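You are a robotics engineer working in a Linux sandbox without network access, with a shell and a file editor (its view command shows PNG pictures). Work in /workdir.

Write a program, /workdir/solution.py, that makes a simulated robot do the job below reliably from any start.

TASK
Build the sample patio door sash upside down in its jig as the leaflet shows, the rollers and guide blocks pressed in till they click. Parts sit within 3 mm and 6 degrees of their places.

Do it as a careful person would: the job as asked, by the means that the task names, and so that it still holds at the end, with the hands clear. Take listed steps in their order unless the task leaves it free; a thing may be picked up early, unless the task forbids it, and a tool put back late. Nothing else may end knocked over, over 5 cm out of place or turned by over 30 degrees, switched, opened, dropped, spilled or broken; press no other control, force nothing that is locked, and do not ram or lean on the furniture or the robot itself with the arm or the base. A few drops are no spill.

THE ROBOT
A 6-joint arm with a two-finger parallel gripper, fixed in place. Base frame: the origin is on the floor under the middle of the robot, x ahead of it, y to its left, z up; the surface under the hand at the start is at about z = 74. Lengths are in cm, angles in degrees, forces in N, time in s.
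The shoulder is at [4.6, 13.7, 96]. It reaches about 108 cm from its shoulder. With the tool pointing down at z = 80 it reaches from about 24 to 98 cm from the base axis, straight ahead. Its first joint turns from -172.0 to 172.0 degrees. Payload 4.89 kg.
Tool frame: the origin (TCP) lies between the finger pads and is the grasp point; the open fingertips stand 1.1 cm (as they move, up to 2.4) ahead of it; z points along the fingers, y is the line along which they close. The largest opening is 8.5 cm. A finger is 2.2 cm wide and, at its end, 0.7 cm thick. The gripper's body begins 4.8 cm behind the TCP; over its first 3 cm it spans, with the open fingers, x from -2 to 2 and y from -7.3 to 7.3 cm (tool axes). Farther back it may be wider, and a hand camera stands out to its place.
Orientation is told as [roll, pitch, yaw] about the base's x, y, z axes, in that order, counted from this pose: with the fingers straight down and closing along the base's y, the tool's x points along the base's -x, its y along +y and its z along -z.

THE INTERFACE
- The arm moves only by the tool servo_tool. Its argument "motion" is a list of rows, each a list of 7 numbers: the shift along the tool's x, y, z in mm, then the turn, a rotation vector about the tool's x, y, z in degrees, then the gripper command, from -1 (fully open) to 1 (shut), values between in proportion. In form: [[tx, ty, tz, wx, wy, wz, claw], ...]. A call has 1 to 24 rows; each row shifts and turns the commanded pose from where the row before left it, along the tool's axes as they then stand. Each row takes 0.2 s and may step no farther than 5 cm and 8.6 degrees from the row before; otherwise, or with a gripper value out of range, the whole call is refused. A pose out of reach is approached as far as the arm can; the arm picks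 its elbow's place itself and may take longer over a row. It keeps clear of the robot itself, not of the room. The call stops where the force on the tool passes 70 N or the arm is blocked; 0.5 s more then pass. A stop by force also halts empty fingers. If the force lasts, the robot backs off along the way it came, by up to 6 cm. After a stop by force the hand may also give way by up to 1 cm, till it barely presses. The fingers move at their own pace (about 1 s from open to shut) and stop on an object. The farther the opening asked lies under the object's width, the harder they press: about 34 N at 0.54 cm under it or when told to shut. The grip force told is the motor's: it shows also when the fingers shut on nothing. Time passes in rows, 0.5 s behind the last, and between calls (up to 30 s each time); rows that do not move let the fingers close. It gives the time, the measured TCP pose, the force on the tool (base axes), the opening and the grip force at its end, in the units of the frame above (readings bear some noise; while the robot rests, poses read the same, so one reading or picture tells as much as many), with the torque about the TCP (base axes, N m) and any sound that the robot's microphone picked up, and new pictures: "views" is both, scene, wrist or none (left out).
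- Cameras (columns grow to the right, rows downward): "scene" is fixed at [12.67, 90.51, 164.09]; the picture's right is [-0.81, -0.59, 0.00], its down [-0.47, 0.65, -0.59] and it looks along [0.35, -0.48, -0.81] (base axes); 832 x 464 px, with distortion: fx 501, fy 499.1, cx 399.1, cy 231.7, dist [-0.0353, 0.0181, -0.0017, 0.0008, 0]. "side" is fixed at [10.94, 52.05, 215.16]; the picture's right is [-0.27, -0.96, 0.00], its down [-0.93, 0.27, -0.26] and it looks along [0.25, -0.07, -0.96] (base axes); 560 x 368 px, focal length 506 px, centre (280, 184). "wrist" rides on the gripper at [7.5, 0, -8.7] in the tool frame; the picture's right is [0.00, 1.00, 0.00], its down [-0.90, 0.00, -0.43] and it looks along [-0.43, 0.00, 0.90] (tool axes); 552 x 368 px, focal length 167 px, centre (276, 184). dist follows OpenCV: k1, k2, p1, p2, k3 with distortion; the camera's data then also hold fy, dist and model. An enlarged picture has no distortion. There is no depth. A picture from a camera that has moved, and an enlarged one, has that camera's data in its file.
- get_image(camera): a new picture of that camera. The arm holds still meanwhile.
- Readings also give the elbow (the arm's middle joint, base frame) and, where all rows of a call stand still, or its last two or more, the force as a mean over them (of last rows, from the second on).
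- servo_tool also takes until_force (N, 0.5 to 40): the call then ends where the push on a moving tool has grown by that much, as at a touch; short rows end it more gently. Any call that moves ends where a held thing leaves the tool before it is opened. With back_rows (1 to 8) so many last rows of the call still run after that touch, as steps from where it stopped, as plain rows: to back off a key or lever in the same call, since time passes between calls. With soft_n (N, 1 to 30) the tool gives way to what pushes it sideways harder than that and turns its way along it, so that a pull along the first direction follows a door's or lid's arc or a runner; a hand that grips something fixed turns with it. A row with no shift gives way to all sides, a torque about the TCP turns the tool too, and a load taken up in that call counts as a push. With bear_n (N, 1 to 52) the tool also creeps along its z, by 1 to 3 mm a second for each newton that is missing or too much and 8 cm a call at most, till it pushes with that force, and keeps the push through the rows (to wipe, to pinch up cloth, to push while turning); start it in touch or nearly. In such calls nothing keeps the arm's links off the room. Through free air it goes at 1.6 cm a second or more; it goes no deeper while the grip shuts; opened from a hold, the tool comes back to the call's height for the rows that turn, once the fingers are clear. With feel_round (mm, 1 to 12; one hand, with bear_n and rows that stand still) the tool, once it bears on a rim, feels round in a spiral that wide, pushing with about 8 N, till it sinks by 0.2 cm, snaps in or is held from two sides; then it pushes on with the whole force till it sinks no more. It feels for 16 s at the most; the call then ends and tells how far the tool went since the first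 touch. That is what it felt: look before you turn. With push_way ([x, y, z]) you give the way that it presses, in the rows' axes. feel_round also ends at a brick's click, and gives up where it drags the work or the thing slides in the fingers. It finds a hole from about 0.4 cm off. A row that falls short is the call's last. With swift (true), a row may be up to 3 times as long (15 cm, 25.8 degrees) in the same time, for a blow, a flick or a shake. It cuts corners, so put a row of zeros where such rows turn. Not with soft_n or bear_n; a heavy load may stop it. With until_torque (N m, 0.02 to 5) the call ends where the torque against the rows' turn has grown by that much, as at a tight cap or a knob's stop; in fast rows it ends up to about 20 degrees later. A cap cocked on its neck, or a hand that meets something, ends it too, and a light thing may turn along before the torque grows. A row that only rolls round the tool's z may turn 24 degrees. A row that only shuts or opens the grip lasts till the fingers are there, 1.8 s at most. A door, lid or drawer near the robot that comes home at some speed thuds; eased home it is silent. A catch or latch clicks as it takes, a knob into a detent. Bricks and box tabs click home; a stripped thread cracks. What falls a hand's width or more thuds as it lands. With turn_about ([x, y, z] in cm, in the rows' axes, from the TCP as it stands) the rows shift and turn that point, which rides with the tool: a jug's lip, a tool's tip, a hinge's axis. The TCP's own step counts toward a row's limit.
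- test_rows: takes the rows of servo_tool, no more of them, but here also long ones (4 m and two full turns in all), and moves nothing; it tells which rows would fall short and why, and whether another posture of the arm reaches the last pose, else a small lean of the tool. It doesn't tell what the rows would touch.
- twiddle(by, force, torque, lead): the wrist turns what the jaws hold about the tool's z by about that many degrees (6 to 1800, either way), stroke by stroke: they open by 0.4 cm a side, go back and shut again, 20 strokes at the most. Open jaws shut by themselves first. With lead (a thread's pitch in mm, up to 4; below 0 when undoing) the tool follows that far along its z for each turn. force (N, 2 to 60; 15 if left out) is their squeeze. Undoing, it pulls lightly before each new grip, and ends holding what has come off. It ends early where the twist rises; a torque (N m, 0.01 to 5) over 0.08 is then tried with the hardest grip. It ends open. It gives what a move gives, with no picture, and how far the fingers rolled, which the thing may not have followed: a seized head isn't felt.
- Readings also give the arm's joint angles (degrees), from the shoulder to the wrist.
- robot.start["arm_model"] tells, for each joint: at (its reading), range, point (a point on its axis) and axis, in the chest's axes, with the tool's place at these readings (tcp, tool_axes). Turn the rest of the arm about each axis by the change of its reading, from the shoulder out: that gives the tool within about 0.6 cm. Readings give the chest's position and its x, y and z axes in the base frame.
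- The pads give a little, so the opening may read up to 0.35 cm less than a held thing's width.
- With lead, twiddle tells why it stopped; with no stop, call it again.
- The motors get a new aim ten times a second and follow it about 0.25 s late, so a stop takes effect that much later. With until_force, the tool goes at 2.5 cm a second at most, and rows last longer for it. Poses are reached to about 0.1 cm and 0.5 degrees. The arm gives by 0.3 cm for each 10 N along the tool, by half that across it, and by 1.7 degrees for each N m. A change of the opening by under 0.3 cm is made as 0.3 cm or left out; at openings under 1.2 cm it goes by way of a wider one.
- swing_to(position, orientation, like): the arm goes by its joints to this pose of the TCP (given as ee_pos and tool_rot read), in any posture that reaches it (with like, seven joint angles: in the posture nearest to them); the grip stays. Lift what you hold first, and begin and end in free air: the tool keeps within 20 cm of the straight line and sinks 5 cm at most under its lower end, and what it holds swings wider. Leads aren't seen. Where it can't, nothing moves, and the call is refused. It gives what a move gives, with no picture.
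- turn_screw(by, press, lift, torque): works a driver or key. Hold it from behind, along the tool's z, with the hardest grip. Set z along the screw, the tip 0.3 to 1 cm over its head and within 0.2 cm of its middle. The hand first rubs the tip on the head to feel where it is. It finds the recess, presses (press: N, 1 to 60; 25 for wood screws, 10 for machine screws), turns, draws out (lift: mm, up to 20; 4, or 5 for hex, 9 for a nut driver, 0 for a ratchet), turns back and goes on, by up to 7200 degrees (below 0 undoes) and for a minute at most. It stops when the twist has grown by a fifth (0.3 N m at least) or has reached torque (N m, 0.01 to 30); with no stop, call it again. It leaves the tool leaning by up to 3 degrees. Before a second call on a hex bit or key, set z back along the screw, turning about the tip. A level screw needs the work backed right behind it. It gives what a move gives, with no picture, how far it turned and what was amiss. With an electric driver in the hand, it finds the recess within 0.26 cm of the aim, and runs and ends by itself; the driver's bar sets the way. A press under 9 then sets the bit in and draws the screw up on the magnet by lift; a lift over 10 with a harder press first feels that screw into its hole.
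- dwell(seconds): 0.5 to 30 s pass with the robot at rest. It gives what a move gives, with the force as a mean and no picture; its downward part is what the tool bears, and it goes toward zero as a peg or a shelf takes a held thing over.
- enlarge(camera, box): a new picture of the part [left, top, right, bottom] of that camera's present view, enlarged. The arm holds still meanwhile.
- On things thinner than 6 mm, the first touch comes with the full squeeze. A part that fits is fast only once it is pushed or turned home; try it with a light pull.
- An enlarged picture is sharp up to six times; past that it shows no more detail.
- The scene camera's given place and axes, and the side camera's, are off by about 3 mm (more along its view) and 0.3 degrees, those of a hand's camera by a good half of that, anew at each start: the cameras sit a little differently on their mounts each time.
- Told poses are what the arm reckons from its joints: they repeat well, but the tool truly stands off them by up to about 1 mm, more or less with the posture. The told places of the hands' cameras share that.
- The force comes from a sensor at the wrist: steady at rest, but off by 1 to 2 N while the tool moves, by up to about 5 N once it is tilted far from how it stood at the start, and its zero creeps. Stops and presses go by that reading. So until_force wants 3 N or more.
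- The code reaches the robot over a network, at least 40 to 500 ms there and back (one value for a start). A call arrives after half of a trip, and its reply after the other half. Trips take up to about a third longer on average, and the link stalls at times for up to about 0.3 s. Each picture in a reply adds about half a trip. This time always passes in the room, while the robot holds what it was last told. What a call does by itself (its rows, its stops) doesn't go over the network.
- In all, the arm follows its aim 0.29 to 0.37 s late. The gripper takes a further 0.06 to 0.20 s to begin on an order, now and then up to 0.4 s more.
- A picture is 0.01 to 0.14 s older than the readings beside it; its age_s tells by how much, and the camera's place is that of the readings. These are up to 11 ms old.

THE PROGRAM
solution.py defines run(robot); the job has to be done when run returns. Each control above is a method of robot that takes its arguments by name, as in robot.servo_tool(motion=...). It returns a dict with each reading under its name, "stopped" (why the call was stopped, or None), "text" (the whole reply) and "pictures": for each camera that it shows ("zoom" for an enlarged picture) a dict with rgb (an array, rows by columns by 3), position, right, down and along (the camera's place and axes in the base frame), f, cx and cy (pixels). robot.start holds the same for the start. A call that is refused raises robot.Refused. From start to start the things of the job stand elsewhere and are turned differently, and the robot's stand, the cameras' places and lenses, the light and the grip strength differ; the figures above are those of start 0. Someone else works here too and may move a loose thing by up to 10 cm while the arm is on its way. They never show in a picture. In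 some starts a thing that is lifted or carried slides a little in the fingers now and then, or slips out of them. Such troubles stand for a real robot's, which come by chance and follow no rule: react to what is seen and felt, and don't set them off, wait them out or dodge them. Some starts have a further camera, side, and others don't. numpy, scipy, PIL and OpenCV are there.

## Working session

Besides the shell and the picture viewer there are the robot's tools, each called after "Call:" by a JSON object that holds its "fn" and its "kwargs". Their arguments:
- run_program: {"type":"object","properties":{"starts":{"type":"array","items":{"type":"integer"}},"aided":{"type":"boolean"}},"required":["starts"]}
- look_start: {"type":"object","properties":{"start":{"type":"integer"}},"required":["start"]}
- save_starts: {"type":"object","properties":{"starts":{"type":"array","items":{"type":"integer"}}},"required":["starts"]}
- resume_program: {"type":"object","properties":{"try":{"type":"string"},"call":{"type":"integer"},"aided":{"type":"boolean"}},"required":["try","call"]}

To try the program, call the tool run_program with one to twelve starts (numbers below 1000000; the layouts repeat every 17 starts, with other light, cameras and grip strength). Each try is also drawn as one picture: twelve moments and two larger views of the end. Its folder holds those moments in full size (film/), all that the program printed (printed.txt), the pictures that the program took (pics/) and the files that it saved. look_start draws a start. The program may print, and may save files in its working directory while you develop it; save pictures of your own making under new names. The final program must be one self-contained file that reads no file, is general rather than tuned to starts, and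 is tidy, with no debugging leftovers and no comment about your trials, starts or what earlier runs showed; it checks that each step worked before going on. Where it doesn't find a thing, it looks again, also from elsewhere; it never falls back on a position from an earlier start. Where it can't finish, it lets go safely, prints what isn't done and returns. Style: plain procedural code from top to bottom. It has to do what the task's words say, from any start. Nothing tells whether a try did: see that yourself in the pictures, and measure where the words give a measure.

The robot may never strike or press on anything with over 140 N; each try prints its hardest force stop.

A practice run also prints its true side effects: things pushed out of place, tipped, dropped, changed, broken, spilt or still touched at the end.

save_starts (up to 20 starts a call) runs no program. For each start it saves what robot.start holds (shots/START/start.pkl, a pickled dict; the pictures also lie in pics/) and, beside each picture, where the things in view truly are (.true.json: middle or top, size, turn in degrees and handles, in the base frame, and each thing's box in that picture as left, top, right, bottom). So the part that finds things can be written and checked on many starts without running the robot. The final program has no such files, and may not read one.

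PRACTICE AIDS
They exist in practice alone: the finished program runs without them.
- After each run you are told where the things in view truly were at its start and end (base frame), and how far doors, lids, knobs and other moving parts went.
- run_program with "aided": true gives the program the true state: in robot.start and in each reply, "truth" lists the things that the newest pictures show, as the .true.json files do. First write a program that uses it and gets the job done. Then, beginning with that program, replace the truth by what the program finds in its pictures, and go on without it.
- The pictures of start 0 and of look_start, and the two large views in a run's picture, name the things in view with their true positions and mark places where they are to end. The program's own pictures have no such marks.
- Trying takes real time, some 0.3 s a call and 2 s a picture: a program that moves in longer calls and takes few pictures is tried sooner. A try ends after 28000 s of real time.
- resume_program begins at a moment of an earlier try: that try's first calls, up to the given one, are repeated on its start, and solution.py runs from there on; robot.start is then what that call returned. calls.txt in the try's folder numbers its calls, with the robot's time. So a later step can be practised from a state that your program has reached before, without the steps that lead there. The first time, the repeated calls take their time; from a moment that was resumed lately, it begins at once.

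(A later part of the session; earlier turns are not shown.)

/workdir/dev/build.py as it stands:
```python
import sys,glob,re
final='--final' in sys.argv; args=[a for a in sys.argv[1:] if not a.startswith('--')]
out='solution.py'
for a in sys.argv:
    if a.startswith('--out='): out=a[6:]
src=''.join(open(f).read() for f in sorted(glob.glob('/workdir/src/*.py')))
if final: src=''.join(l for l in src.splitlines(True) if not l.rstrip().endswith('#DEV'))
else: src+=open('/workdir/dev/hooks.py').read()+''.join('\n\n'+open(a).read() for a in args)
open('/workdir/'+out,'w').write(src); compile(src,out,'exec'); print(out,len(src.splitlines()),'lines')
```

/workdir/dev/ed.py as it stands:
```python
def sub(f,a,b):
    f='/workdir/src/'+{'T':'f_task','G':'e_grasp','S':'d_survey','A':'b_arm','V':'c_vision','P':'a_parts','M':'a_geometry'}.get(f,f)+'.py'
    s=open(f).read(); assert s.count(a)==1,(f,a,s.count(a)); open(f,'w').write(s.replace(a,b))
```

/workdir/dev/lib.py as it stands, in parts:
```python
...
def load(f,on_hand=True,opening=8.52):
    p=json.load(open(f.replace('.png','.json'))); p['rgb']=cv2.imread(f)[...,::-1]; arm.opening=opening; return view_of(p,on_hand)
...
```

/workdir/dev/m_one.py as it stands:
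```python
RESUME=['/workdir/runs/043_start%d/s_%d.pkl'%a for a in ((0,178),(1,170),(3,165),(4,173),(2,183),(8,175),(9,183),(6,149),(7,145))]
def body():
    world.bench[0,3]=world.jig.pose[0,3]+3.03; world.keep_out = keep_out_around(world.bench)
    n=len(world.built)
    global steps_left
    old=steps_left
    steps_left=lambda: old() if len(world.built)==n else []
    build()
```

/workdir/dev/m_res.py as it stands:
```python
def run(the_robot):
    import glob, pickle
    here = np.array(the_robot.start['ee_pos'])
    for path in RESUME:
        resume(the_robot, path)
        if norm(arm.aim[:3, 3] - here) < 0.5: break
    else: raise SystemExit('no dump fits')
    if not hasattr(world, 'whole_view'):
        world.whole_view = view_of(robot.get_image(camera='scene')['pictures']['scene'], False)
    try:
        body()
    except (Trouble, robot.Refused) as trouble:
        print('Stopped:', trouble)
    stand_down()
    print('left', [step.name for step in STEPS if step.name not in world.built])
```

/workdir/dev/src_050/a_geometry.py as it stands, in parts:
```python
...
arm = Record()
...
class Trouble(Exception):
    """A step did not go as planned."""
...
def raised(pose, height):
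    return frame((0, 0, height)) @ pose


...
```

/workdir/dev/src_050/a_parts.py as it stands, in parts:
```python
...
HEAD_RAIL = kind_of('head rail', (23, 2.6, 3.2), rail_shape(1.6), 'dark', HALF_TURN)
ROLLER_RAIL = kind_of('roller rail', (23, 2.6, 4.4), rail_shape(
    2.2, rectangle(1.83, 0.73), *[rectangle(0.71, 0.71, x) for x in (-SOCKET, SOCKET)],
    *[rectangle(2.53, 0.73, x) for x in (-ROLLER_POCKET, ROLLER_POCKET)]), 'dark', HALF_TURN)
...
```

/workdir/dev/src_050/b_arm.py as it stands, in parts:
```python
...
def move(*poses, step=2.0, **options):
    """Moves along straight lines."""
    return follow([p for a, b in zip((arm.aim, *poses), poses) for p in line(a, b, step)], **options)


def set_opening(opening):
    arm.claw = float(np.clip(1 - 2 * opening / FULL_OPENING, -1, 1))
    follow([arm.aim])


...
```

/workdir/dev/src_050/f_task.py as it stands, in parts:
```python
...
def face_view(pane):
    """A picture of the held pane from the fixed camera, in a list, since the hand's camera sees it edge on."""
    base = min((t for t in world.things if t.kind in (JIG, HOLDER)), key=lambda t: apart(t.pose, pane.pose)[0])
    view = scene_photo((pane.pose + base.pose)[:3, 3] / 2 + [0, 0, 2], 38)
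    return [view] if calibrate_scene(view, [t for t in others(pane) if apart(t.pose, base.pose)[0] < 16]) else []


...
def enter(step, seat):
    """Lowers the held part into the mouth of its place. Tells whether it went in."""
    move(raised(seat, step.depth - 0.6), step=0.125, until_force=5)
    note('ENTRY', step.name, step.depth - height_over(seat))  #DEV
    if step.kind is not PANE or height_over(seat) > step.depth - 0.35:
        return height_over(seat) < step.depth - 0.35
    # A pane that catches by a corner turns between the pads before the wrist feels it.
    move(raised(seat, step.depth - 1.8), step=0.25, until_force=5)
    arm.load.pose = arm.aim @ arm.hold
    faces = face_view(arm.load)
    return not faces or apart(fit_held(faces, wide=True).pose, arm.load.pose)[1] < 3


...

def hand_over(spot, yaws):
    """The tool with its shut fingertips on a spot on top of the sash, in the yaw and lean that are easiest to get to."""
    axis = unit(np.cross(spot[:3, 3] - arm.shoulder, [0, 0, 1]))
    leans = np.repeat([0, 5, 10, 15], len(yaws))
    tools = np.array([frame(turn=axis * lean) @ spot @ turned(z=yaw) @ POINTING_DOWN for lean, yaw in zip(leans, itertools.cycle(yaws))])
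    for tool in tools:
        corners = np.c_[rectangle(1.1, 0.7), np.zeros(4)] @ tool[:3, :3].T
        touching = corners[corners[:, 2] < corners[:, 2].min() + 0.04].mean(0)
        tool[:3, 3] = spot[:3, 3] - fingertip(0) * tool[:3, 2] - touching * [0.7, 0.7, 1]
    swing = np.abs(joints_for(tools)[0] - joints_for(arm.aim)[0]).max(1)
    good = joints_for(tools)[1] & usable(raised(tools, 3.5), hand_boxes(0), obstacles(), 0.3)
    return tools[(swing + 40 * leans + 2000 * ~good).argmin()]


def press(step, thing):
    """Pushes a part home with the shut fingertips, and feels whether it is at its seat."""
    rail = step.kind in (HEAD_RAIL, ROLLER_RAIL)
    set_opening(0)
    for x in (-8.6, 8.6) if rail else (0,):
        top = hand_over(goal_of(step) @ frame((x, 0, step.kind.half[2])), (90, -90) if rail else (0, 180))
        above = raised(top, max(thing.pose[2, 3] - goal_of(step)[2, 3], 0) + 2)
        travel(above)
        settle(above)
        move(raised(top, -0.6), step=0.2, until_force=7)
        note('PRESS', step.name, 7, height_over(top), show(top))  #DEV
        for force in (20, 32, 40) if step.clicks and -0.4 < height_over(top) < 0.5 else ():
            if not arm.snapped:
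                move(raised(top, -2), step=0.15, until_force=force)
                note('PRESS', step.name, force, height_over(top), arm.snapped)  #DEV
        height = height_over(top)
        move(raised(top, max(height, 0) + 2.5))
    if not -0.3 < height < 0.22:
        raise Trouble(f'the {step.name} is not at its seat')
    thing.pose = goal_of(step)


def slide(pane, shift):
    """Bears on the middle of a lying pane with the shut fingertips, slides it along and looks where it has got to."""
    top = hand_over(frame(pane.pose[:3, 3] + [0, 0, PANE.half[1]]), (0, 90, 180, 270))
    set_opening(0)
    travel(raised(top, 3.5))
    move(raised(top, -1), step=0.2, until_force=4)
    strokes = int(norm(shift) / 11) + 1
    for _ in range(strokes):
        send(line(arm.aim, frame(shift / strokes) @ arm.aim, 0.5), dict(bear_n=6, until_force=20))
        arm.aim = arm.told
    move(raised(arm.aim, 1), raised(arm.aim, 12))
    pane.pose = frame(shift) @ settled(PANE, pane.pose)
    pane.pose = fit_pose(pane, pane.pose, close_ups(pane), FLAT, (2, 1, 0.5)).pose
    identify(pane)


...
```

```bash
cd /workdir; for d in runs/038_* runs/04[1-9]_*; do [ -f $d/o.txt ] || continue; grep -B1 -A1 'ENTRY pane' $d/o.txt | grep servo | sed -e 's/  */ /g' -e 's/.*} \(\[[^]]*\]\).*\(F\[[^]]*\]\)/\1 \2/' | cut -c1-44 | head -6 | tr '\n' ' ' | sed -e "s/^/$(basename $d) /"; echo; done | grep F | cut -c1-250
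```

```text
038_start67 [0.1 0.22] F[-0.4, 0.1, -1.1] w0.6  [0.06 0.15] F[-0.4, -0.3, -0.8] w0.6  
038_start73 [0.08 0.33] F[1.2, 1.8, -1.0] w0.6  [0.09 0.34] F[1.1, 1.4, -1.0] w0.6  
038_start75 [0.08 0.14] F[-0.1, 0.3, -1.2] w0.61  [0.09 0.14] F[-0.1, 0.1, -1.3] w0.61  
038_start76 [0.12 0.21] F[-0.7, -0.7, -1.0] w0.59  [0.11 0.29] F[-0.5, -1.2, 0.6] w0.59  
038_start77 [0.07 0.27] F[0.6, -0.6, -1.2] w0.6  [0.13 0.27] F[0.9, -0.4, -1.9] w0.6  
038_start78 [0.11 0.17] F[0.6, 0.3, -1.2] w0.61  [0.1 0.17] F[0.4, 0.5, -1.4] w0.61  
038_start80 [0.14 0.36] F[-0.7, -0.5, -0.7] w0.59  [0.14 0.36] F[-0.6, -0.4, -0.5] w0.59  [0.13 0.23] F[-1.1, -0.4, -1.2] w0.59  [0.1 0.22] F[-0.5, 0.0, -0.5] w0.59  [0.1 0.41] F[-0.7, 0.2, -0.4] w0.59  [0.13 0.41] F[-0.8, -0.4, -0.6] w0.59  
041_start81 [0.09 0.42] F[1.3, -0.4, -2.2] w0.6  [0.09 0.42] F[0.8, -0.8, -1.8] w0.6  
041_start82 [0.15 0.27] F[0.3, -0.1, -1.1] w0.61  [0.14 0.27] F[0.0, -0.4, -1.0] w0.61  
041_start83 [0.08 0.33] F[1.1, 0.8, -2.3] w0.61  [0.06 0.33] F[1.3, 0.7, -2.2] w0.61  
041_start84 [0.07 0.24] F[1.3, 0.0, -1.8] w0.6  [0.07 0.24] F[0.8, 0.3, -1.8] w0.6  
041_start85 [0.1 0.29] F[0.0, -0.4, -0.9] w0.6  [0.09 0.29] F[-0.2, 0.2, -0.8] w0.6  
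041_start86 [0.11 0.16] F[-0.5, -0.5, -1.3] w0.6  [0.1 0.16] F[-0.6, 0.2, -0.9] w0.6  
041_start87 [0.04 0.33] F[0.0, -0.6, 0.8] w0.6  [0.05 0.33] F[0.0, -0.4, -0.2] w0.6  
041_start88 [0.05 0.22] F[-0.6, 2.1, -1.1] w0.61  [0.04 0.22] F[-1.1, 1.8, -1.8] w0.61  
041_start89 [0.11 0.3 ] F[0.4, -1.5, -0.8] w0.6  [0.1 0.3] F[0.7, -1.6, -0.8] w0.6  
041_start90 [0.1 0.39] F[0.7, 0.8, 0.5] w0.61  [0.11 0.39] F[0.7, 0.7, 0.4] w0.61  
041_start91 [0.12 0.12] F[0.1, -1.0, -1.0] w0.59  [0.13 0.12] F[0.2, -1.2, -1.1] w0.59  
041_start92 [0.12 0.33] F[-0.1, -0.3, -1.4] w0.59  [0.13 0.33] F[0.1, -0.1, -0.8] w0.59  
042_start100 [0.08 0.31] F[2.2, -0.9, -1.8] w0.59  [0.12 0.31] F[2.2, -0.4, -2.0] w0.59  
042_start101 [0.13 0.12] F[1.0, -0.4, -0.9] w0.6  [0.08 0.12] F[1.3, -0.1, -0.7] w0.6  
042_start102 [0.12 0.17] F[0.5, -0.5, -1.1] w0.59  [0.1 0.17] F[1.1, -0.6, -0.7] w0.59  
042_start103 [0.07 0.25] F[-0.2, -0.8, -0.2] w0.59  [0.1 0.25] F[-0.1, -0.2, -0.1] w0.59  
042_start104 [0.1 0.46] F[0.0, 0.5, -0.8] w0.59  [0.06 0.46] F[0.1, 0.0, -0.4] w0.59  
042_start93 [0.11 0.18] F[0.7, 0.4, -0.8] w0.59  [0.1 0.11] F[-0.2, -0.1, -1.0] w0.59  
042_start94 [0.08 0.51] F[0.0, 0.0, -0.3] w0.59  [0.14 0.51] F[0.7, -0.2, -0.6] w0.59  
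042_start95 [0.07 0.12] F[-0.4, -1.9, 0.2] w0.6  [0.06 0.05] F[-0.2, -1.6, -0.2] w0.6  
042_start96 [0.11 0.32] F[0.6, -0.9, -1.9] w0.59  [0.14 0.32] F[0.5, -0.4, -1.9] w0.59  
042_start97 [0.1 0.15] F[-0.5, -0.5, 0.0] w0.6  [0.1 0.15] F[-0.7, -0.9, -0.7] w0.6  
042_start98 [0.12 0.32] F[2.6, -0.5, -2.5] w0.61  [0.14 0.34] F[2.3, -0.4, -2.8] w0.61  
042_start99 [0.03 0.35] F[0.3, 0.1, -0.6] w0.6  [0.05 0.35] F[0.2, -0.1, -1.1] w0.6  
044_start3 [0.11 0.35] F[-0.3, -0.2, -0.7] w0.59  [0.11 0.35] F[0.2, -0.1, -0.6] w0.59  
045_start0 [0.07 0.42] F[1.3, -0.2, -0.8] w0.6  [0.09 0.42] F[1.3, -0.4, -0.7] w0.6  
046_start2 [0.08 0.34] F[1.3, 2.6, -1.1] w0.6 stops so  [0.1 0.34] F[1.3, 2.4, -1.3] w0.6 stops so f 
047_start8 [0.06 0.44] F[-0.1, 0.4, -1.4] w0.59  [0.08 0.44] F[-0.3, -0.1, -1.9] w0.59  
048_start9 [0.04 0.6 ] F[-1.0, 1.5, -1.6] w0.61  [0.1 0.47] F[-1.1, 1.7, -1.5] w0.61  
049_start7 [0.08 0.28] F[0.3, 0.3, -1.2] w0.61  [0.08 0.3 ] F[0.3, -0.2, -0.4] w0.61  
```

```bash
cd /workdir; python3 - <<'E'
exec(open('/workdir/dev/ed.py').read())
sub('T','''    # A pane that catches by a corner turns between the pads before the wrist feels it.
    move(raised(seat, step.depth - 1.8), step=0.25, until_force=5)
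    arm.load.pose = arm.aim @ arm.hold
    faces = face_view(arm.load)
    return not faces or''','''    # A pane that catches by a corner turns between the pads, and the wrist feels little of it.
    free_force = arm.reply['ft_force'][2]
    move(raised(seat, step.depth - 1.8), step=0.25, until_force=5)
    arm.load.pose = arm.aim @ arm.hold
    faces = face_view(arm.load)
    if not faces and arm.reply['ft_force'][2] > free_force + 2.5:
        raise Trouble('the pane catches where it cannot be seen')
    return not faces or''')
sub('T','''def hand_over(spot, yaws):''','''def shut_fingers():
    """Shuts the empty fingers, to push with them."""
    set_opening(0)
    if arm.opening > 0.3:
        set_opening(arm.opening + 2)
        raise Trouble('something is between the fingers')


def hand_over(spot, yaws):''')
sub('T','''    rail = step.kind in (HEAD_RAIL, ROLLER_RAIL)
    set_opening(0)
''','''    rail = step.kind in (HEAD_RAIL, ROLLER_RAIL)
    shut_fingers()
''')
sub('T','''(0, 90, 180, 270))
    set_opening(0)
''','''(0, 90, 180, 270))
    shut_fingers()
''')
E
python3 dev/build.py dev/m_res.py dev/m_one.py
```

```text
solution.py 2048 lines
```

Call:
{"fn": "resume_program", "kwargs": {"try": "043_start6", "call": 149, "aided": true}}

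```text
start 6: the program ran to its end; ended at 379 s after 51 calls; force stops 0; side effects: none; picture: runs/052_start6/film.png
truly, at the start (base frame, cm): head rail middle [47.5, 74.9, 75.6], turned -84.0 degrees; corner peg middle [47.2, 60.1, 76.5], turned -117.0 degrees; corner peg middle [40.4, 77.6, 76.5], turned -114.0 degrees; corner peg middle [64.5, 59.1, 76.5], turned -169.0 degrees; corner peg middle [41.0, 42.3, 76.5], turned -74.0 degrees; sash stile middle [46.9, 9.2, 80.0], turned -61.0 degrees; sash stile middle [51.9, 31.1, 80.0], turned -68.0 degrees; acrylic pane middle [56.5, 67.0, 81.5], turned -70.0 degrees; roller rail middle [40.7, 58.0, 76.2], turned 83.0 degrees; dust seal middle [63.8, 9.3, 75.2], turned -57.0 degrees; sash roller middle [56.3, 19.6, 74.7], turned 113.0 degrees; guide block middle [65.9, 26.6, 75.1], turned -149.0 degrees; sash roller middle [69.3, 19.8, 74.7], turned -93.0 degrees; guide block middle [72.5, 34.4, 75.1], turned -122.0 degrees
truly, at the end (base frame, cm): head rail middle [58.5, 42.6, 76.4], turned -90.0 degrees; corner peg middle [64.5, 59.1, 76.5], turned -169.0 degrees; corner peg middle [41.0, 42.3, 76.5], turned -74.0 degrees; sash stile middle [58.5, 52.5, 84.0], turned -90.0 degrees; sash stile middle [58.6, 32.7, 84.0], turned 90.0 degrees; acrylic pane middle [58.6, 42.5, 83.9], turned 90.0 degrees; roller rail middle [40.7, 58.0, 76.2], turned 83.0 degrees; dust seal middle [63.8, 9.3, 75.2], turned -57.0 degrees; sash roller middle [56.3, 19.6, 74.7], turned 113.0 degrees; sash roller middle [69.3, 19.8, 74.7], turned -93.0 degrees; guide block middle [72.5, 34.4, 75.1], turned -122.0 degrees; leaflet middle [76.0, 62.3, 88.7], turned -93.0 degrees; pane holder middle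 [56.8, 67.1, 75.5], turned -70.0 degrees; oil bottle middle [67.0, -4.3, 78.9], turned -90.0 degrees
left ['first upper peg', 'second upper peg', 'roller rail', 'first roller', 'second roller', 'first guide block', 'second guide block', 'dust seal']
```

```bash
cd /workdir; grep -nE 'STEP|TROUBLE|ENTRY|MISS|scene cal|hold|placed|PRESS|SLIDE|look' runs/052_start6/o.txt | sed -e 's/  */ /g' | cut -c1-200 | head -30; python3 dev/build.py --final
```

```text
23:[24] STEP pane pane 12.28 pick [60.14 39.34 87.63] [155.7 42.2 -96.6] place [58.49 37.78 90.75] [180. -45. 90.] 0.60 0.00 True
35:[26] scene calibration [-0. -0.01 0.01 0.17 -0.04 0. ] 0.79 54
41:[26] ENTRY pane 0.65
43:[27] scene calibration [-0.02 0.01 -0. -0.19 -0.26 0. ] 0.87 8
45:[27] MISS 0.18 short 0
49:[27] placed pane [ 0.03 -0.01 -0.15] [0.39 0.07 0. ] 0.86 51 ERR [-0.08 -0.01 -0.16] yaw 90.1/90.0 tilt 0.4/0
solution.py 1943 lines
```

Call:
{"fn": "run_program", "kwargs": {"starts": [105,106,107,108,109,110,111,112,113,114,115,116]}}

```text
start 105: the program ran to its end; ended at 700 s after 362 calls; force stops 0; side effects: none; picture: runs/053_start105/film.png
truly, at the start (base frame, cm): head rail middle [58.8, 56.7, 75.6], turned 114.0 degrees; corner peg middle [70.7, 63.6, 76.5], turned -122.0 degrees; corner peg middle [71.5, 55.5, 76.5], turned 103.0 degrees; corner peg middle [83.6, 52.6, 76.5], turned -9.0 degrees; corner peg middle [53.5, 39.1, 76.5], turned -105.0 degrees; sash stile middle [68.5, 8.3, 80.0], turned 175.0 degrees; sash stile middle [69.9, 14.2, 80.0], turned -145.0 degrees; acrylic pane middle [78.6, 62.3, 81.5], turned -89.0 degrees; roller rail middle [60.2, 30.4, 76.2], turned -81.0 degrees; dust seal middle [91.7, 25.0, 75.2], turned -89.0 degrees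; sash roller middle [68.9, -2.2, 74.7], turned -1.0 degrees; guide block middle [68.0, 21.8, 75.1], turned -170.0 degrees; sash roller middle [81.0, 12.1, 74.7], turned -113.0 degrees; guide block middle [59.9, 16.0, 75.1], turned -91.0 degrees
truly, at the end (base frame, cm): head rail middle [73.5, 32.6, 76.4], turned 90.0 degrees; corner peg middle [73.6, 22.7, 89.9], turned -90.0 degrees; corner peg middle [73.5, 42.5, 77.9], turned 90.0 degrees; corner peg middle [73.6, 42.5, 89.9], turned -90.0 degrees; corner peg middle [73.6, 22.7, 77.9], turned -179.0 degrees; sash stile middle [73.6, 22.7, 84.0], turned 91.0 degrees; sash stile middle [73.5, 42.6, 84.0], turned -90.0 degrees; acrylic pane middle [73.6, 32.6, 83.9], turned -90.0 degrees; roller rail middle [73.6, 32.6, 92.2], turned -90.0 degrees; dust seal middle [73.6, 32.6, 94.4], turned -90.0 degrees; sash roller middle [73.6, 27.1, 93.9], turned 90.0 degrees; guide block middle [73.6, 42.5, 94.3], turned 180.0 degrees; sash roller middle [73.6, 38.1, 93.9], turned 90.0 degrees; guide block middle [73.6, 22.7, 94.3], turned -90.0 degrees; leaflet middle [93.0, 52.7, 88.7], turned -89.0 degrees; pane holder middle [79.0, 62.3, 75.5], turned -89.0 degrees
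The sash is built.

start 106: the program ran to its end; ended at 812 s after 380 calls; force stops 0; side effects: none; picture: runs/053_start106/film.png
truly, at the start (base frame, cm): head rail middle [49.0, 65.0, 75.6], turned -90.0 degrees; corner peg middle [54.5, 54.0, 76.5], turned 97.0 degrees; corner peg middle [49.1, 44.4, 76.5], turned 99.0 degrees; corner peg middle [54.3, 49.4, 76.5], turned 150.0 degrees; corner peg middle [53.1, 66.3, 76.5], turned -58.0 degrees; sash stile middle [54.5, 0.2, 80.0], turned -97.0 degrees; sash stile middle [62.5, 11.9, 80.0], turned 66.0 degrees; acrylic pane middle [67.5, 68.9, 81.5], turned -92.0 degrees; roller rail middle [52.2, 30.0, 76.2], turned -77.0 degrees; dust seal middle [76.3, 19.9, 75.2], turned -165.0 degrees; sash roller middle [64.5, 19.1, 74.7], turned -144.0 degrees; guide block middle [53.6, 11.9, 75.1], turned -152.0 degrees; sash roller middle [47.6, 12.6, 74.7], turned 57.0 degrees; guide block middle [80.9, 25.0, 75.1], turned -139.0 degrees
truly, at the end (base frame, cm): head rail middle [63.5, 37.5, 76.4], turned -90.0 degrees; corner peg middle [63.5, 47.3, 77.9], turned 90.0 degrees; corner peg middle [63.6, 27.6, 77.9], turned 90.0 degrees; corner peg middle [63.5, 47.3, 89.9], turned -180.0 degrees; corner peg middle [63.6, 27.5, 89.9], turned -90.0 degrees; sash stile middle [63.5, 47.4, 84.0], turned -90.0 degrees; sash stile middle [63.6, 27.6, 84.0], turned 91.0 degrees; acrylic pane middle [63.5, 37.5, 83.9], turned -90.0 degrees; roller rail middle [63.6, 37.4, 92.2], turned -90.0 degrees; dust seal middle [63.5, 37.4, 94.4], turned -90.0 degrees; sash roller middle [63.5, 42.9, 93.9], turned 91.0 degrees; guide block middle [63.5, 47.3, 94.3], turned -180.0 degrees; sash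 roller middle [63.6, 31.9, 93.9], turned 90.0 degrees; guide block middle [63.6, 27.5, 94.3], turned -88.0 degrees; leaflet middle [81.9, 53.6, 88.7], turned -95.0 degrees
At the second roller: the roller is not where it was.
The sash is built.

start 107: the program ran to its end; ended at 677 s after 357 calls; force stops 0; side effects: none; picture: runs/053_start107/film.png
truly, at the start (base frame, cm): head rail middle [61.8, 73.2, 75.6], turned -101.0 degrees; corner peg middle [55.5, 82.4, 76.5], turned 109.0 degrees; corner peg middle [81.6, 46.6, 76.5], turned -62.0 degrees; corner peg middle [65.9, 47.6, 76.5], turned 75.0 degrees; corner peg middle [69.5, 73.8, 76.5], turned 47.0 degrees; sash stile middle [89.2, 27.3, 80.0], turned 130.0 degrees; sash stile middle [77.2, 28.9, 80.0], turned 128.0 degrees; acrylic pane middle [78.9, 72.7, 81.5], turned -115.0 degrees; roller rail middle [60.5, 44.8, 76.2], turned -96.0 degrees; dust seal middle [81.8, 39.4, 75.2], turned -156.0 degrees; sash roller middle [68.0, 13.0, 74.7], turned 34.0 degrees; guide block middle [66.2, 21.9, 75.1], turned -43.0 degrees; sash roller middle [59.2, 26.3, 74.7], turned 113.0 degrees; guide block middle [73.8, 20.9, 75.1], turned 26.0 degrees; track brush middle [78.7, -5.3, 78.3], turned -90.0 degrees; oil bottle middle [82.0, 0.7, 78.9], turned -90.0 degrees
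truly, at the end (base frame, cm): head rail middle [73.5, 47.6, 76.4], turned -90.0 degrees; corner peg middle [73.5, 57.5, 89.9], turned 90.0 degrees; corner peg middle [73.6, 37.6, 77.9], turned -90.0 degrees; corner peg middle [73.6, 37.7, 89.9], turned 90.0 degrees; sash stile middle [73.5, 57.5, 84.0], turned -89.0 degrees; sash stile middle [73.5, 37.7, 84.0], turned 90.0 degrees; acrylic pane middle [73.5, 47.6, 83.9], turned -90.0 degrees; roller rail middle [73.5, 47.7, 92.2], turned -90.0 degrees; dust seal middle [73.5, 47.7, 94.4], turned -90.0 degrees; sash roller middle [73.6, 42.2, 93.9], turned 91.0 degrees; guide block middle [73.5, 57.6, 94.3], turned -1.0 degrees; sash roller middle [73.5, 53.2, 93.9], turned 91.0 degrees; guide block middle [73.6, 37.8, 94.3], turned 0.0 degrees; leaflet middle [93.1, 66.9, 88.7], turned -89.0 degrees; pane holder middle [79.1, 72.6, 75.5], turned -115.0 degrees
The sash is built.

start 108: the program ran to its end; ended at 790 s after 383 calls; force stops 0; side effects: none; picture: runs/053_start108/film.png
truly, at the start (base frame, cm): head rail middle [47.5, 74.9, 75.6], turned -84.0 degrees; corner peg middle [47.1, 60.1, 76.5], turned -117.0 degrees; corner peg middle [40.4, 77.6, 76.5], turned -114.0 degrees; corner peg middle [64.4, 59.2, 76.5], turned -169.0 degrees; corner peg middle [40.9, 42.3, 76.5], turned -74.0 degrees; sash stile middle [46.9, 9.2, 80.0], turned -61.0 degrees; sash stile middle [51.9, 31.1, 80.0], turned -68.0 degrees; acrylic pane middle [56.5, 67.0, 81.5], turned -70.0 degrees; roller rail middle [40.7, 58.0, 76.2], turned 83.0 degrees; dust seal middle [63.8, 9.3, 75.2], turned -57.0 degrees; sash roller middle [56.3, 19.7, 74.7], turned 113.0 degrees; guide block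 middle [65.9, 26.6, 75.1], turned -149.0 degrees; sash roller middle [69.3, 19.8, 74.7], turned -93.0 degrees; guide block middle [72.4, 34.5, 75.1], turned -122.0 degrees; track brush middle [63.7, -10.3, 78.3], turned -90.0 degrees; oil bottle middle [67.0, -4.3, 78.9], turned -90.0 degrees
truly, at the end (base frame, cm): head rail middle [58.5, 42.6, 76.4], turned -90.0 degrees; corner peg middle [58.5, 52.4, 77.9], turned 180.0 degrees; corner peg middle [58.5, 32.7, 77.9], turned -90.0 degrees; corner peg middle [58.5, 32.6, 89.9], turned 90.0 degrees; corner peg middle [58.5, 52.4, 89.9], turned -90.0 degrees; sash stile middle [58.5, 52.4, 84.0], turned -90.0 degrees; sash stile middle [58.5, 32.6, 84.0], turned 91.0 degrees; acrylic pane middle [58.5, 42.5, 83.9], turned -90.0 degrees; roller rail middle [58.5, 42.6, 92.2], turned 90.0 degrees; dust seal middle [58.5, 42.6, 94.4], turned -90.0 degrees; sash roller middle [58.5, 37.1, 93.9], turned 89.0 degrees; guide block middle [58.4, 32.7, 94.3], turned -91.0 degrees; sash roller middle [58.5, 48.1, 93.9], turned 89.0 degrees; guide block middle [58.6, 52.5, 94.3], turned -90.0 degrees; leaflet middle [76.0, 62.3, 88.7], turned -93.0 degrees; pane holder middle [56.8, 67.1, 75.5], turned -70.0 degrees
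The sash is built.

start 109: the program ran to its end; ended at 881 s after 374 calls; force stops 0; side effects: none; picture: runs/053_start109/film.png
truly, at the start (base frame, cm): head rail middle [50.1, 59.4, 75.6], turned -87.0 degrees; corner peg middle [56.0, 55.6, 76.5], turned -33.0 degrees; corner peg middle [55.6, 64.6, 76.5], turned 164.0 degrees; corner peg middle [55.6, 38.6, 76.5], turned -144.0 degrees; corner peg middle [54.3, 43.8, 76.5], turned 27.0 degrees; sash stile middle [48.3, 21.2, 80.0], turned 82.0 degrees; sash stile middle [47.8, 4.9, 80.0], turned 86.0 degrees; acrylic pane middle [68.8, 60.0, 81.5], turned -90.0 degrees; roller rail middle [54.2, 21.8, 76.2], turned -86.0 degrees; dust seal middle [67.1, -4.8, 75.2], turned 165.0 degrees; sash roller middle [47.5, 14.9, 74.7], turned -167.0 degrees; guide block middle [76.5, 17.8, 75.1], turned 139.0 degrees; sash roller middle [70.0, 7.9, 74.7], turned 115.0 degrees; guide block middle [72.0, 15.9, 75.1], turned 159.0 degrees; leaflet middle [81.8, 53.0, 88.7], turned -94.0 degrees; pane holder middle [69.0, 60.0, 75.5], turned -90.0 degrees
truly, at the end (base frame, cm): head rail middle [63.5, 32.5, 76.4], turned -90.0 degrees; corner peg middle [63.5, 22.6, 89.9], turned -90.0 degrees; corner peg middle [63.4, 42.3, 89.9], turned -180.0 degrees; corner peg middle [63.5, 22.6, 77.9], turned -180.0 degrees; corner peg middle [63.4, 42.4, 77.9], turned 0.0 degrees; sash stile middle [63.5, 22.5, 84.0], turned 90.0 degrees; sash stile middle [63.4, 42.4, 84.0], turned -90.0 degrees; acrylic pane middle [63.5, 32.4, 83.9], turned -90.0 degrees; roller rail middle [63.4, 32.5, 92.2], turned -90.0 degrees; dust seal middle [63.4, 32.5, 94.4], turned -90.0 degrees; sash roller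 middle [63.5, 27.0, 93.9], turned -89.0 degrees; guide block middle [63.5, 22.6, 94.3], turned -179.0 degrees; sash roller middle [63.4, 38.0, 93.9], turned 90.0 degrees; guide block middle [63.4, 42.4, 94.3], turned -180.0 degrees; leaflet middle [81.8, 53.0, 88.7], turned -94.0 degrees; pane holder middle [69.0, 60.0, 75.5], turned -90.0 degrees
The sash is built.

start 110: the program ran to its end; ended at 829 s after 374 calls; force stops 0; side effects: none; picture: runs/053_start110/film.png
truly, at the start (base frame, cm): head rail middle [64.2, 58.8, 75.6], turned -91.0 degrees; corner peg middle [68.6, 72.0, 76.5], turned -116.0 degrees; corner peg middle [56.0, 59.4, 76.5], turned -29.0 degrees; corner peg middle [81.2, 48.8, 76.5], turned -17.0 degrees; corner peg middle [77.3, 73.8, 76.5], turned 136.0 degrees; sash stile middle [86.1, 25.0, 80.0], turned 151.0 degrees; sash stile middle [74.9, 9.8, 80.0], turned -147.0 degrees; acrylic pane middle [75.8, 62.3, 81.5], turned -99.0 degrees; roller rail middle [62.5, 34.3, 76.2], turned -103.0 degrees; dust seal middle [57.9, 19.3, 75.2], turned -143.0 degrees; sash roller middle [84.7, 3.1, 74.7], turned 137.0 degrees; guide block middle [87.4, 13.0, 75.1], turned 103.0 degrees; sash roller middle [80.6, 17.7, 74.7], turned 109.0 degrees; guide block middle [57.0, 13.6, 75.1], turned -40.0 degrees
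truly, at the end (base frame, cm): head rail middle [73.5, 37.5, 76.4], turned -90.0 degrees; corner peg middle [73.5, 27.6, 89.9], turned -90.0 degrees; corner peg middle [73.5, 47.4, 77.9], turned -90.0 degrees; corner peg middle [73.5, 27.6, 77.9], turned 1.0 degrees; corner peg middle [73.5, 47.4, 89.9], turned 180.0 degrees; sash stile middle [73.5, 47.5, 84.0], turned -90.0 degrees; sash stile middle [73.5, 27.7, 84.0], turned 92.0 degrees; acrylic pane middle [73.5, 37.6, 83.9], turned -90.0 degrees; roller rail middle [73.6, 37.5, 92.2], turned -90.0 degrees; dust seal middle [73.6, 37.5, 94.4], turned -90.0 degrees; sash roller middle [73.6, 43.0, 93.9], turned 90.0 degrees; guide block middle [73.6, 27.6, 94.3], turned 91.0 degrees; sash roller middle [73.6, 32.0, 93.9], turned 90.0 degrees; guide block middle [73.6, 47.4, 94.3], turned 1.0 degrees; leaflet middle [92.0, 58.7, 88.7], turned -91.0 degrees; pane holder middle [76.1, 62.3, 75.5], turned -99.0 degrees
The sash is built.

start 111: the program ran to its end; ended at 771 s after 416 calls; force stops 0; side effects: none; picture: runs/053_start111/film.png
truly, at the start (base frame, cm): head rail middle [48.4, 43.7, 75.6], turned 90.0 degrees; corner peg middle [58.9, 60.5, 76.5], turned -52.0 degrees; corner peg middle [55.2, 70.6, 76.5], turned 152.0 degrees; corner peg middle [49.4, 74.1, 76.5], turned 155.0 degrees; corner peg middle [54.2, 63.8, 76.5], turned 54.0 degrees; sash stile middle [69.4, 22.1, 80.0], turned -55.0 degrees; sash stile middle [66.3, 10.9, 80.0], turned -177.0 degrees; acrylic pane middle [66.0, 64.1, 81.5], turned -97.0 degrees; roller rail middle [53.6, 40.1, 76.2], turned -88.0 degrees; dust seal middle [76.6, 8.0, 75.2], turned -166.0 degrees; sash roller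 middle [56.0, 18.3, 74.7], turned -135.0 degrees; guide block middle [74.1, 14.4, 75.1], turned 105.0 degrees; sash roller middle [78.1, 26.3, 74.7], turned -130.0 degrees; guide block middle [53.7, 11.2, 75.1], turned 37.0 degrees
truly, at the end (base frame, cm): head rail middle [63.5, 37.6, 76.4], turned 90.0 degrees; corner peg middle [63.4, 27.7, 89.9], turned -91.0 degrees; corner peg middle [63.6, 47.5, 89.9], turned -91.0 degrees; corner peg middle [63.5, 27.7, 77.9], turned 91.0 degrees; corner peg middle [63.6, 47.5, 77.9], turned 0.0 degrees; sash stile middle [63.6, 47.5, 84.0], turned -90.0 degrees; sash stile middle [63.4, 27.7, 84.0], turned 91.0 degrees; acrylic pane middle [63.5, 37.6, 83.9], turned -91.0 degrees; roller rail middle [63.5, 37.6, 92.2], turned -91.0 degrees; dust seal middle [63.5, 37.6, 94.4], turned -91.0 degrees; sash roller middle [63.4, 32.1, 93.9], turned 89.0 degrees; guide block middle [63.4, 27.7, 94.3], turned 89.0 degrees; sash roller middle [63.6, 43.1, 93.9], turned 89.0 degrees; guide block middle [63.6, 47.5, 94.3], turned 90.0 degrees; leaflet middle [81.7, 55.8, 88.7], turned -92.0 degrees; pane holder middle [66.3, 64.1, 75.5], turned -97.0 degrees
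At the first lower peg: the corner peg slipped out of the fingers.
At the second upper peg: the corner peg slipped out of the fingers.
The sash is built.

start 112: the program ran to its end; ended at 911 s after 435 calls; force stops 0; side effects: none; picture: runs/053_start112/film.png
truly, at the start (base frame, cm): head rail middle [52.3, 65.4, 75.6], turned -85.0 degrees; corner peg middle [62.2, 62.8, 76.5], turned 110.0 degrees; corner peg middle [58.5, 68.1, 76.5], turned 171.0 degrees; corner peg middle [60.7, 55.2, 76.5], turned 107.0 degrees; corner peg middle [68.3, 19.9, 76.5], turned -49.0 degrees; sash stile middle [59.0, 38.6, 80.0], turned 122.0 degrees; sash stile middle [61.7, -3.5, 80.0], turned 123.0 degrees; acrylic pane middle [75.3, 62.4, 81.5], turned -83.0 degrees; roller rail middle [52.5, 40.2, 76.2], turned -98.0 degrees; dust seal middle [77.3, 36.2, 75.2], turned 140.0 degrees; sash roller middle [58.6, 19.4, 74.7], turned -61.0 degrees; guide block middle [78.0, 22.4, 75.1], turned -33.0 degrees; sash roller middle [70.2, 12.7, 74.7], turned 50.0 degrees; guide block middle [63.4, 9.2, 75.1], turned 110.0 degrees
truly, at the end (base frame, cm): head rail middle [68.5, 37.6, 76.4], turned -90.0 degrees; corner peg middle [68.4, 27.7, 89.9], turned 90.0 degrees; corner peg middle [68.6, 47.4, 89.9], turned 180.0 degrees; corner peg middle [68.5, 47.5, 77.9], turned 90.0 degrees; corner peg middle [68.5, 27.7, 77.9], turned 0.0 degrees; sash stile middle [68.5, 27.7, 84.0], turned 90.0 degrees; sash stile middle [68.5, 47.5, 84.0], turned -90.0 degrees; acrylic pane middle [68.5, 37.6, 83.9], turned -90.0 degrees; roller rail middle [68.5, 37.6, 92.2], turned -90.0 degrees; dust seal middle [68.5, 37.5, 94.4], turned 90.0 degrees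; sash roller middle [68.5, 43.1, 93.9], turned 89.0 degrees; guide block middle [68.4, 27.7, 94.3], turned 2.0 degrees; sash roller middle [68.4, 32.1, 93.9], turned 90.0 degrees; guide block middle [68.5, 47.5, 94.3], turned 89.0 degrees; leaflet middle [88.1, 57.9, 88.7], turned -91.0 degrees; pane holder middle [75.6, 62.5, 75.5], turned -83.0 degrees
At the head rail: the head rail slipped out of the fingers.
The sash is built.

start 113: the program ran to its end; ended at 907 s after 437 calls; force stops 0; side effects: none; picture: runs/053_start113/film.png
truly, at the start (base frame, cm): head rail middle [54.1, 70.6, 75.6], turned -91.0 degrees; corner peg middle [66.6, 79.9, 76.5], turned 123.0 degrees; corner peg middle [77.2, 55.6, 76.5], turned 80.0 degrees; corner peg middle [49.4, 59.4, 76.5], turned -90.0 degrees; corner peg middle [71.9, 81.1, 76.5], turned 69.0 degrees; sash stile middle [61.6, 7.3, 80.0], turned 117.0 degrees; sash stile middle [90.8, 34.0, 80.0], turned 66.0 degrees; acrylic pane middle [63.6, 68.2, 81.5], turned -122.0 degrees; roller rail middle [55.7, 44.8, 76.2], turned -106.0 degrees; dust seal middle [56.2, 11.2, 75.2], turned 8.0 degrees; sash roller middle [70.9, 21.4, 74.7], turned -61.0 degrees; guide block middle [62.1, 20.4, 75.1], turned -2.0 degrees; sash roller middle [81.0, 37.1, 74.7], turned 100.0 degrees; guide block middle [72.8, 15.4, 75.1], turned -70.0 degrees
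truly, at the end (base frame, cm): head rail middle [68.5, 42.4, 76.4], turned -90.0 degrees; corner peg middle [68.5, 32.5, 89.9], turned 0.0 degrees; corner peg middle [68.5, 32.5, 77.9], turned 90.0 degrees; corner peg middle [68.5, 52.3, 77.9], turned -90.0 degrees; corner peg middle [68.5, 52.4, 89.9], turned 0.0 degrees; sash stile middle [68.5, 32.5, 84.0], turned 90.0 degrees; sash stile middle [68.5, 52.4, 84.0], turned -89.0 degrees; acrylic pane middle [68.6, 42.5, 83.9], turned -90.0 degrees; roller rail middle [68.5, 42.4, 92.2], turned -90.0 degrees; dust seal middle [68.5, 42.5, 94.4], turned 90.0 degrees; sash roller middle [68.5, 36.9, 93.9], turned 90.0 degrees; guide block middle [68.5, 52.3, 94.3], turned 0.0 degrees; sash roller middle [68.5, 47.9, 93.9], turned 90.0 degrees; guide block middle [68.5, 32.5, 94.3], turned -90.0 degrees; leaflet middle [87.7, 63.4, 88.7], turned -90.0 degrees; pane holder middle [63.8, 68.0, 75.5], turned -122.0 degrees
At the second roller: the roller is not where it was.
The sash is built.

start 114: the program ran to its end; ended at 882 s after 434 calls; force stops 0; side effects: none; picture: runs/053_start114/film.png
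truly, at the start (base frame, cm): head rail middle [54.0, 65.6, 75.6], turned -93.0 degrees; corner peg middle [59.6, 61.0, 76.5], turned -40.0 degrees; corner peg middle [59.4, 41.0, 76.5], turned 33.0 degrees; corner peg middle [66.6, 52.7, 76.5], turned 156.0 degrees; corner peg middle [67.3, 72.3, 76.5], turned 27.0 degrees; sash stile middle [56.5, 34.0, 80.0], turned 103.0 degrees; sash stile middle [70.0, 14.3, 80.0], turned -66.0 degrees; acrylic pane middle [74.4, 62.7, 81.5], turned -90.0 degrees; roller rail middle [83.8, 24.7, 76.2], turned 47.0 degrees; dust seal middle [81.1, 5.5, 75.2], turned -47.0 degrees; sash roller middle [64.6, 3.8, 74.7], turned -41.0 degrees; guide block middle [56.9, 14.8, 75.1], turned 43.0 degrees; sash roller middle [50.3, 36.3, 74.7], turned 104.0 degrees; guide block middle [61.5, 11.8, 75.1], turned 162.0 degrees; oil bottle middle [77.0, -9.3, 78.9], turned -90.0 degrees; track brush middle [73.7, -15.3, 78.3], turned -90.0 degrees
truly, at the end (base frame, cm): head rail middle [68.5, 37.5, 76.4], turned -90.0 degrees; corner peg middle [68.6, 47.4, 77.9], turned -90.0 degrees; corner peg middle [68.6, 47.4, 89.9], turned 90.0 degrees; corner peg middle [68.5, 27.7, 77.9], turned 180.0 degrees; corner peg middle [68.5, 27.7, 89.9], turned -90.0 degrees; sash stile middle [68.5, 27.7, 84.0], turned 90.0 degrees; sash stile middle [68.6, 47.4, 84.0], turned -90.0 degrees; acrylic pane middle [68.6, 37.5, 83.9], turned -90.0 degrees; roller rail middle [68.5, 37.5, 92.2], turned 90.0 degrees; dust seal middle [68.6, 37.5, 94.4], turned -90.0 degrees; sash roller middle [68.6, 43.0, 93.9], turned 90.0 degrees; guide block middle [68.5, 27.6, 94.3], turned 90.0 degrees; sash roller middle [68.5, 32.0, 93.9], turned 89.0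 degrees; guide block middle [68.6, 47.4, 94.3], turned 179.0 degrees; leaflet middle [87.0, 57.4, 88.7], turned -92.0 degrees; pane holder middle [74.6, 62.7, 75.5], turned -90.0 degrees
At the first upper peg: the corner peg slipped out of the fingers.
At the dust seal: the fingers did not get hold of the dust seal.
The sash is built.

start 115: the program ran to its end; ended at 881 s after 388 calls; force stops 0; side effects: none; picture: runs/053_start115/film.png
truly, at the start (base frame, cm): head rail middle [54.6, 71.9, 75.6], turned -90.0 degrees; corner peg middle [63.5, 65.4, 76.5], turned 13.0 degrees; corner peg middle [67.0, 70.2, 76.5], turned -156.0 degrees; corner peg middle [59.4, 77.8, 76.5], turned 119.0 degrees; corner peg middle [68.7, 65.5, 76.5], turned -152.0 degrees; sash stile middle [80.0, 16.6, 80.0], turned -86.0 degrees; sash stile middle [74.7, 51.5, 80.0], turned -105.0 degrees; acrylic pane middle [73.3, 79.5, 81.5], turned -89.0 degrees; roller rail middle [55.8, 41.4, 76.2], turned -98.0 degrees; dust seal middle [61.1, 24.2, 75.2], turned -98.0 degrees; sash roller middle [58.2, 16.7, 74.7], turned -174.0 degrees; guide block middle [72.2, 25.7, 75.1], turned 126.0 degrees; sash roller middle [86.5, 38.6, 74.7], turned 110.0 degrees; guide block middle [66.1, 30.4, 75.1], turned -156.0 degrees
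truly, at the end (base frame, cm): head rail middle [68.5, 47.5, 76.4], turned -90.0 degrees; corner peg middle [68.5, 57.4, 77.9], turned 0.0 degrees; corner peg middle [68.4, 57.4, 89.9], turned -180.0 degrees; corner peg middle [68.6, 37.6, 89.9], turned 90.0 degrees; corner peg middle [68.5, 37.6, 77.9], turned 180.0 degrees; sash stile middle [68.5, 57.4, 84.0], turned -90.0 degrees; sash stile middle [68.5, 37.6, 84.0], turned 90.0 degrees; acrylic pane middle [68.5, 47.5, 83.9], turned -90.0 degrees; roller rail middle [68.5, 47.5, 92.2], turned -90.0 degrees; dust seal middle [68.4, 47.5, 94.4], turned -89.0 degrees; sash roller middle [68.5, 42.0, 93.9], turned 91.0 degrees; guide block middle [68.5, 37.6, 94.3], turned 90.0 degrees; sash roller middle [68.4, 53.0, 93.9], turned 90.0 degrees; guide block middle [68.4, 57.4, 94.3], turned -178.0 degrees; leaflet middle [86.1, 67.5, 88.7], turned -92.0 degrees
At the first upper peg: the corner peg slipped out of the fingers.
The sash is built.

start 116: the program ran to its end; ended at 1089 s after 438 calls; force stops 0; side effects: none; picture: runs/053_start116/film.png
truly, at the start (base frame, cm): head rail middle [50.5, 66.2, 75.6], turned -91.0 degrees; corner peg middle [61.4, 54.7, 76.5], turned 154.0 degrees; corner peg middle [65.5, 55.3, 76.5], turned -13.0 degrees; corner peg middle [52.7, 49.6, 76.5], turned 68.0 degrees; corner peg middle [69.4, 38.8, 76.5], turned 59.0 degrees; sash stile middle [66.9, 13.3, 80.0], turned -98.0 degrees; sash stile middle [49.7, 16.7, 80.0], turned -126.0 degrees; acrylic pane middle [64.8, 69.1, 81.5], turned -87.0 degrees; roller rail middle [51.5, 33.3, 76.2], turned 97.0 degrees; dust seal middle [75.2, 5.8, 75.2], turned 113.0 degrees; sash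 roller middle [48.5, 10.1, 74.7], turned 71.0 degrees; guide block middle [84.1, 14.9, 75.1], turned 137.0 degrees; sash roller middle [57.3, 12.9, 74.7], turned 3.0 degrees; guide block middle [55.5, 2.6, 75.1], turned -39.0 degrees; track brush middle [68.7, -15.3, 78.3], turned -90.0 degrees; oil bottle middle [72.0, -9.3, 78.9], turned -90.0 degrees
truly, at the end (base frame, cm): head rail middle [63.5, 37.6, 76.4], turned -90.0 degrees; corner peg middle [63.5, 27.7, 89.9], turned 90.0 degrees; corner peg middle [63.5, 47.5, 89.9], turned 0.0 degrees; corner peg middle [63.4, 47.5, 77.9], turned 90.0 degrees; corner peg middle [63.5, 27.7, 77.9], turned 90.0 degrees; sash stile middle [63.5, 47.6, 84.0], turned -90.0 degrees; sash stile middle [63.5, 27.7, 84.0], turned 91.0 degrees; acrylic pane middle [63.5, 37.6, 83.9], turned -90.0 degrees; roller rail middle [63.5, 37.6, 92.2], turned 90.0 degrees; dust seal middle [63.4, 37.5, 94.4], turned 90.0 degrees; sash roller middle [63.4, 43.1, 93.9], turned 90.0 degrees; guide block middle [63.4, 47.5, 94.3], turned -179.0 degrees; sash roller middle [63.5, 32.1, 93.9], turned 90.0 degrees; guide block middle [63.5, 27.7, 94.3], turned 0.0 degrees; leaflet middle [81.0, 52.2, 88.7], turned -87.0 degrees; pane holder middle [65.1, 69.1, 75.5], turned -87.0 degrees
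At the head rail: the head rail slipped out of the fingers.
At the roller rail: the roller rail slipped out of the fingers.
The sash is built.
```

```bash
cd /workdir; cp solution.py dev/solution_053.py; cp -r src dev/src_053; ls runs/053_start116 | head; head -5 runs/053_start116/calls.txt; for d in runs/053_*; do echo $d $(grep -ciE 'click|snap' $d/calls.txt); done
```

```text
calls.txt
film
film.png
pics
printed.txt
solution.py
1 4.6 s servo_tool
2 5.2 s enlarge
3 8.3 s servo_tool
4 8.8 s enlarge
5 11.9 s servo_tool
runs/053_start105 0
runs/053_start106 0
runs/053_start107 0
runs/053_start108 0
runs/053_start109 0
runs/053_start110 0
runs/053_start111 0
runs/053_start112 0
runs/053_start113 0
runs/053_start114 0
runs/053_start115 0
runs/053_start116 0
```

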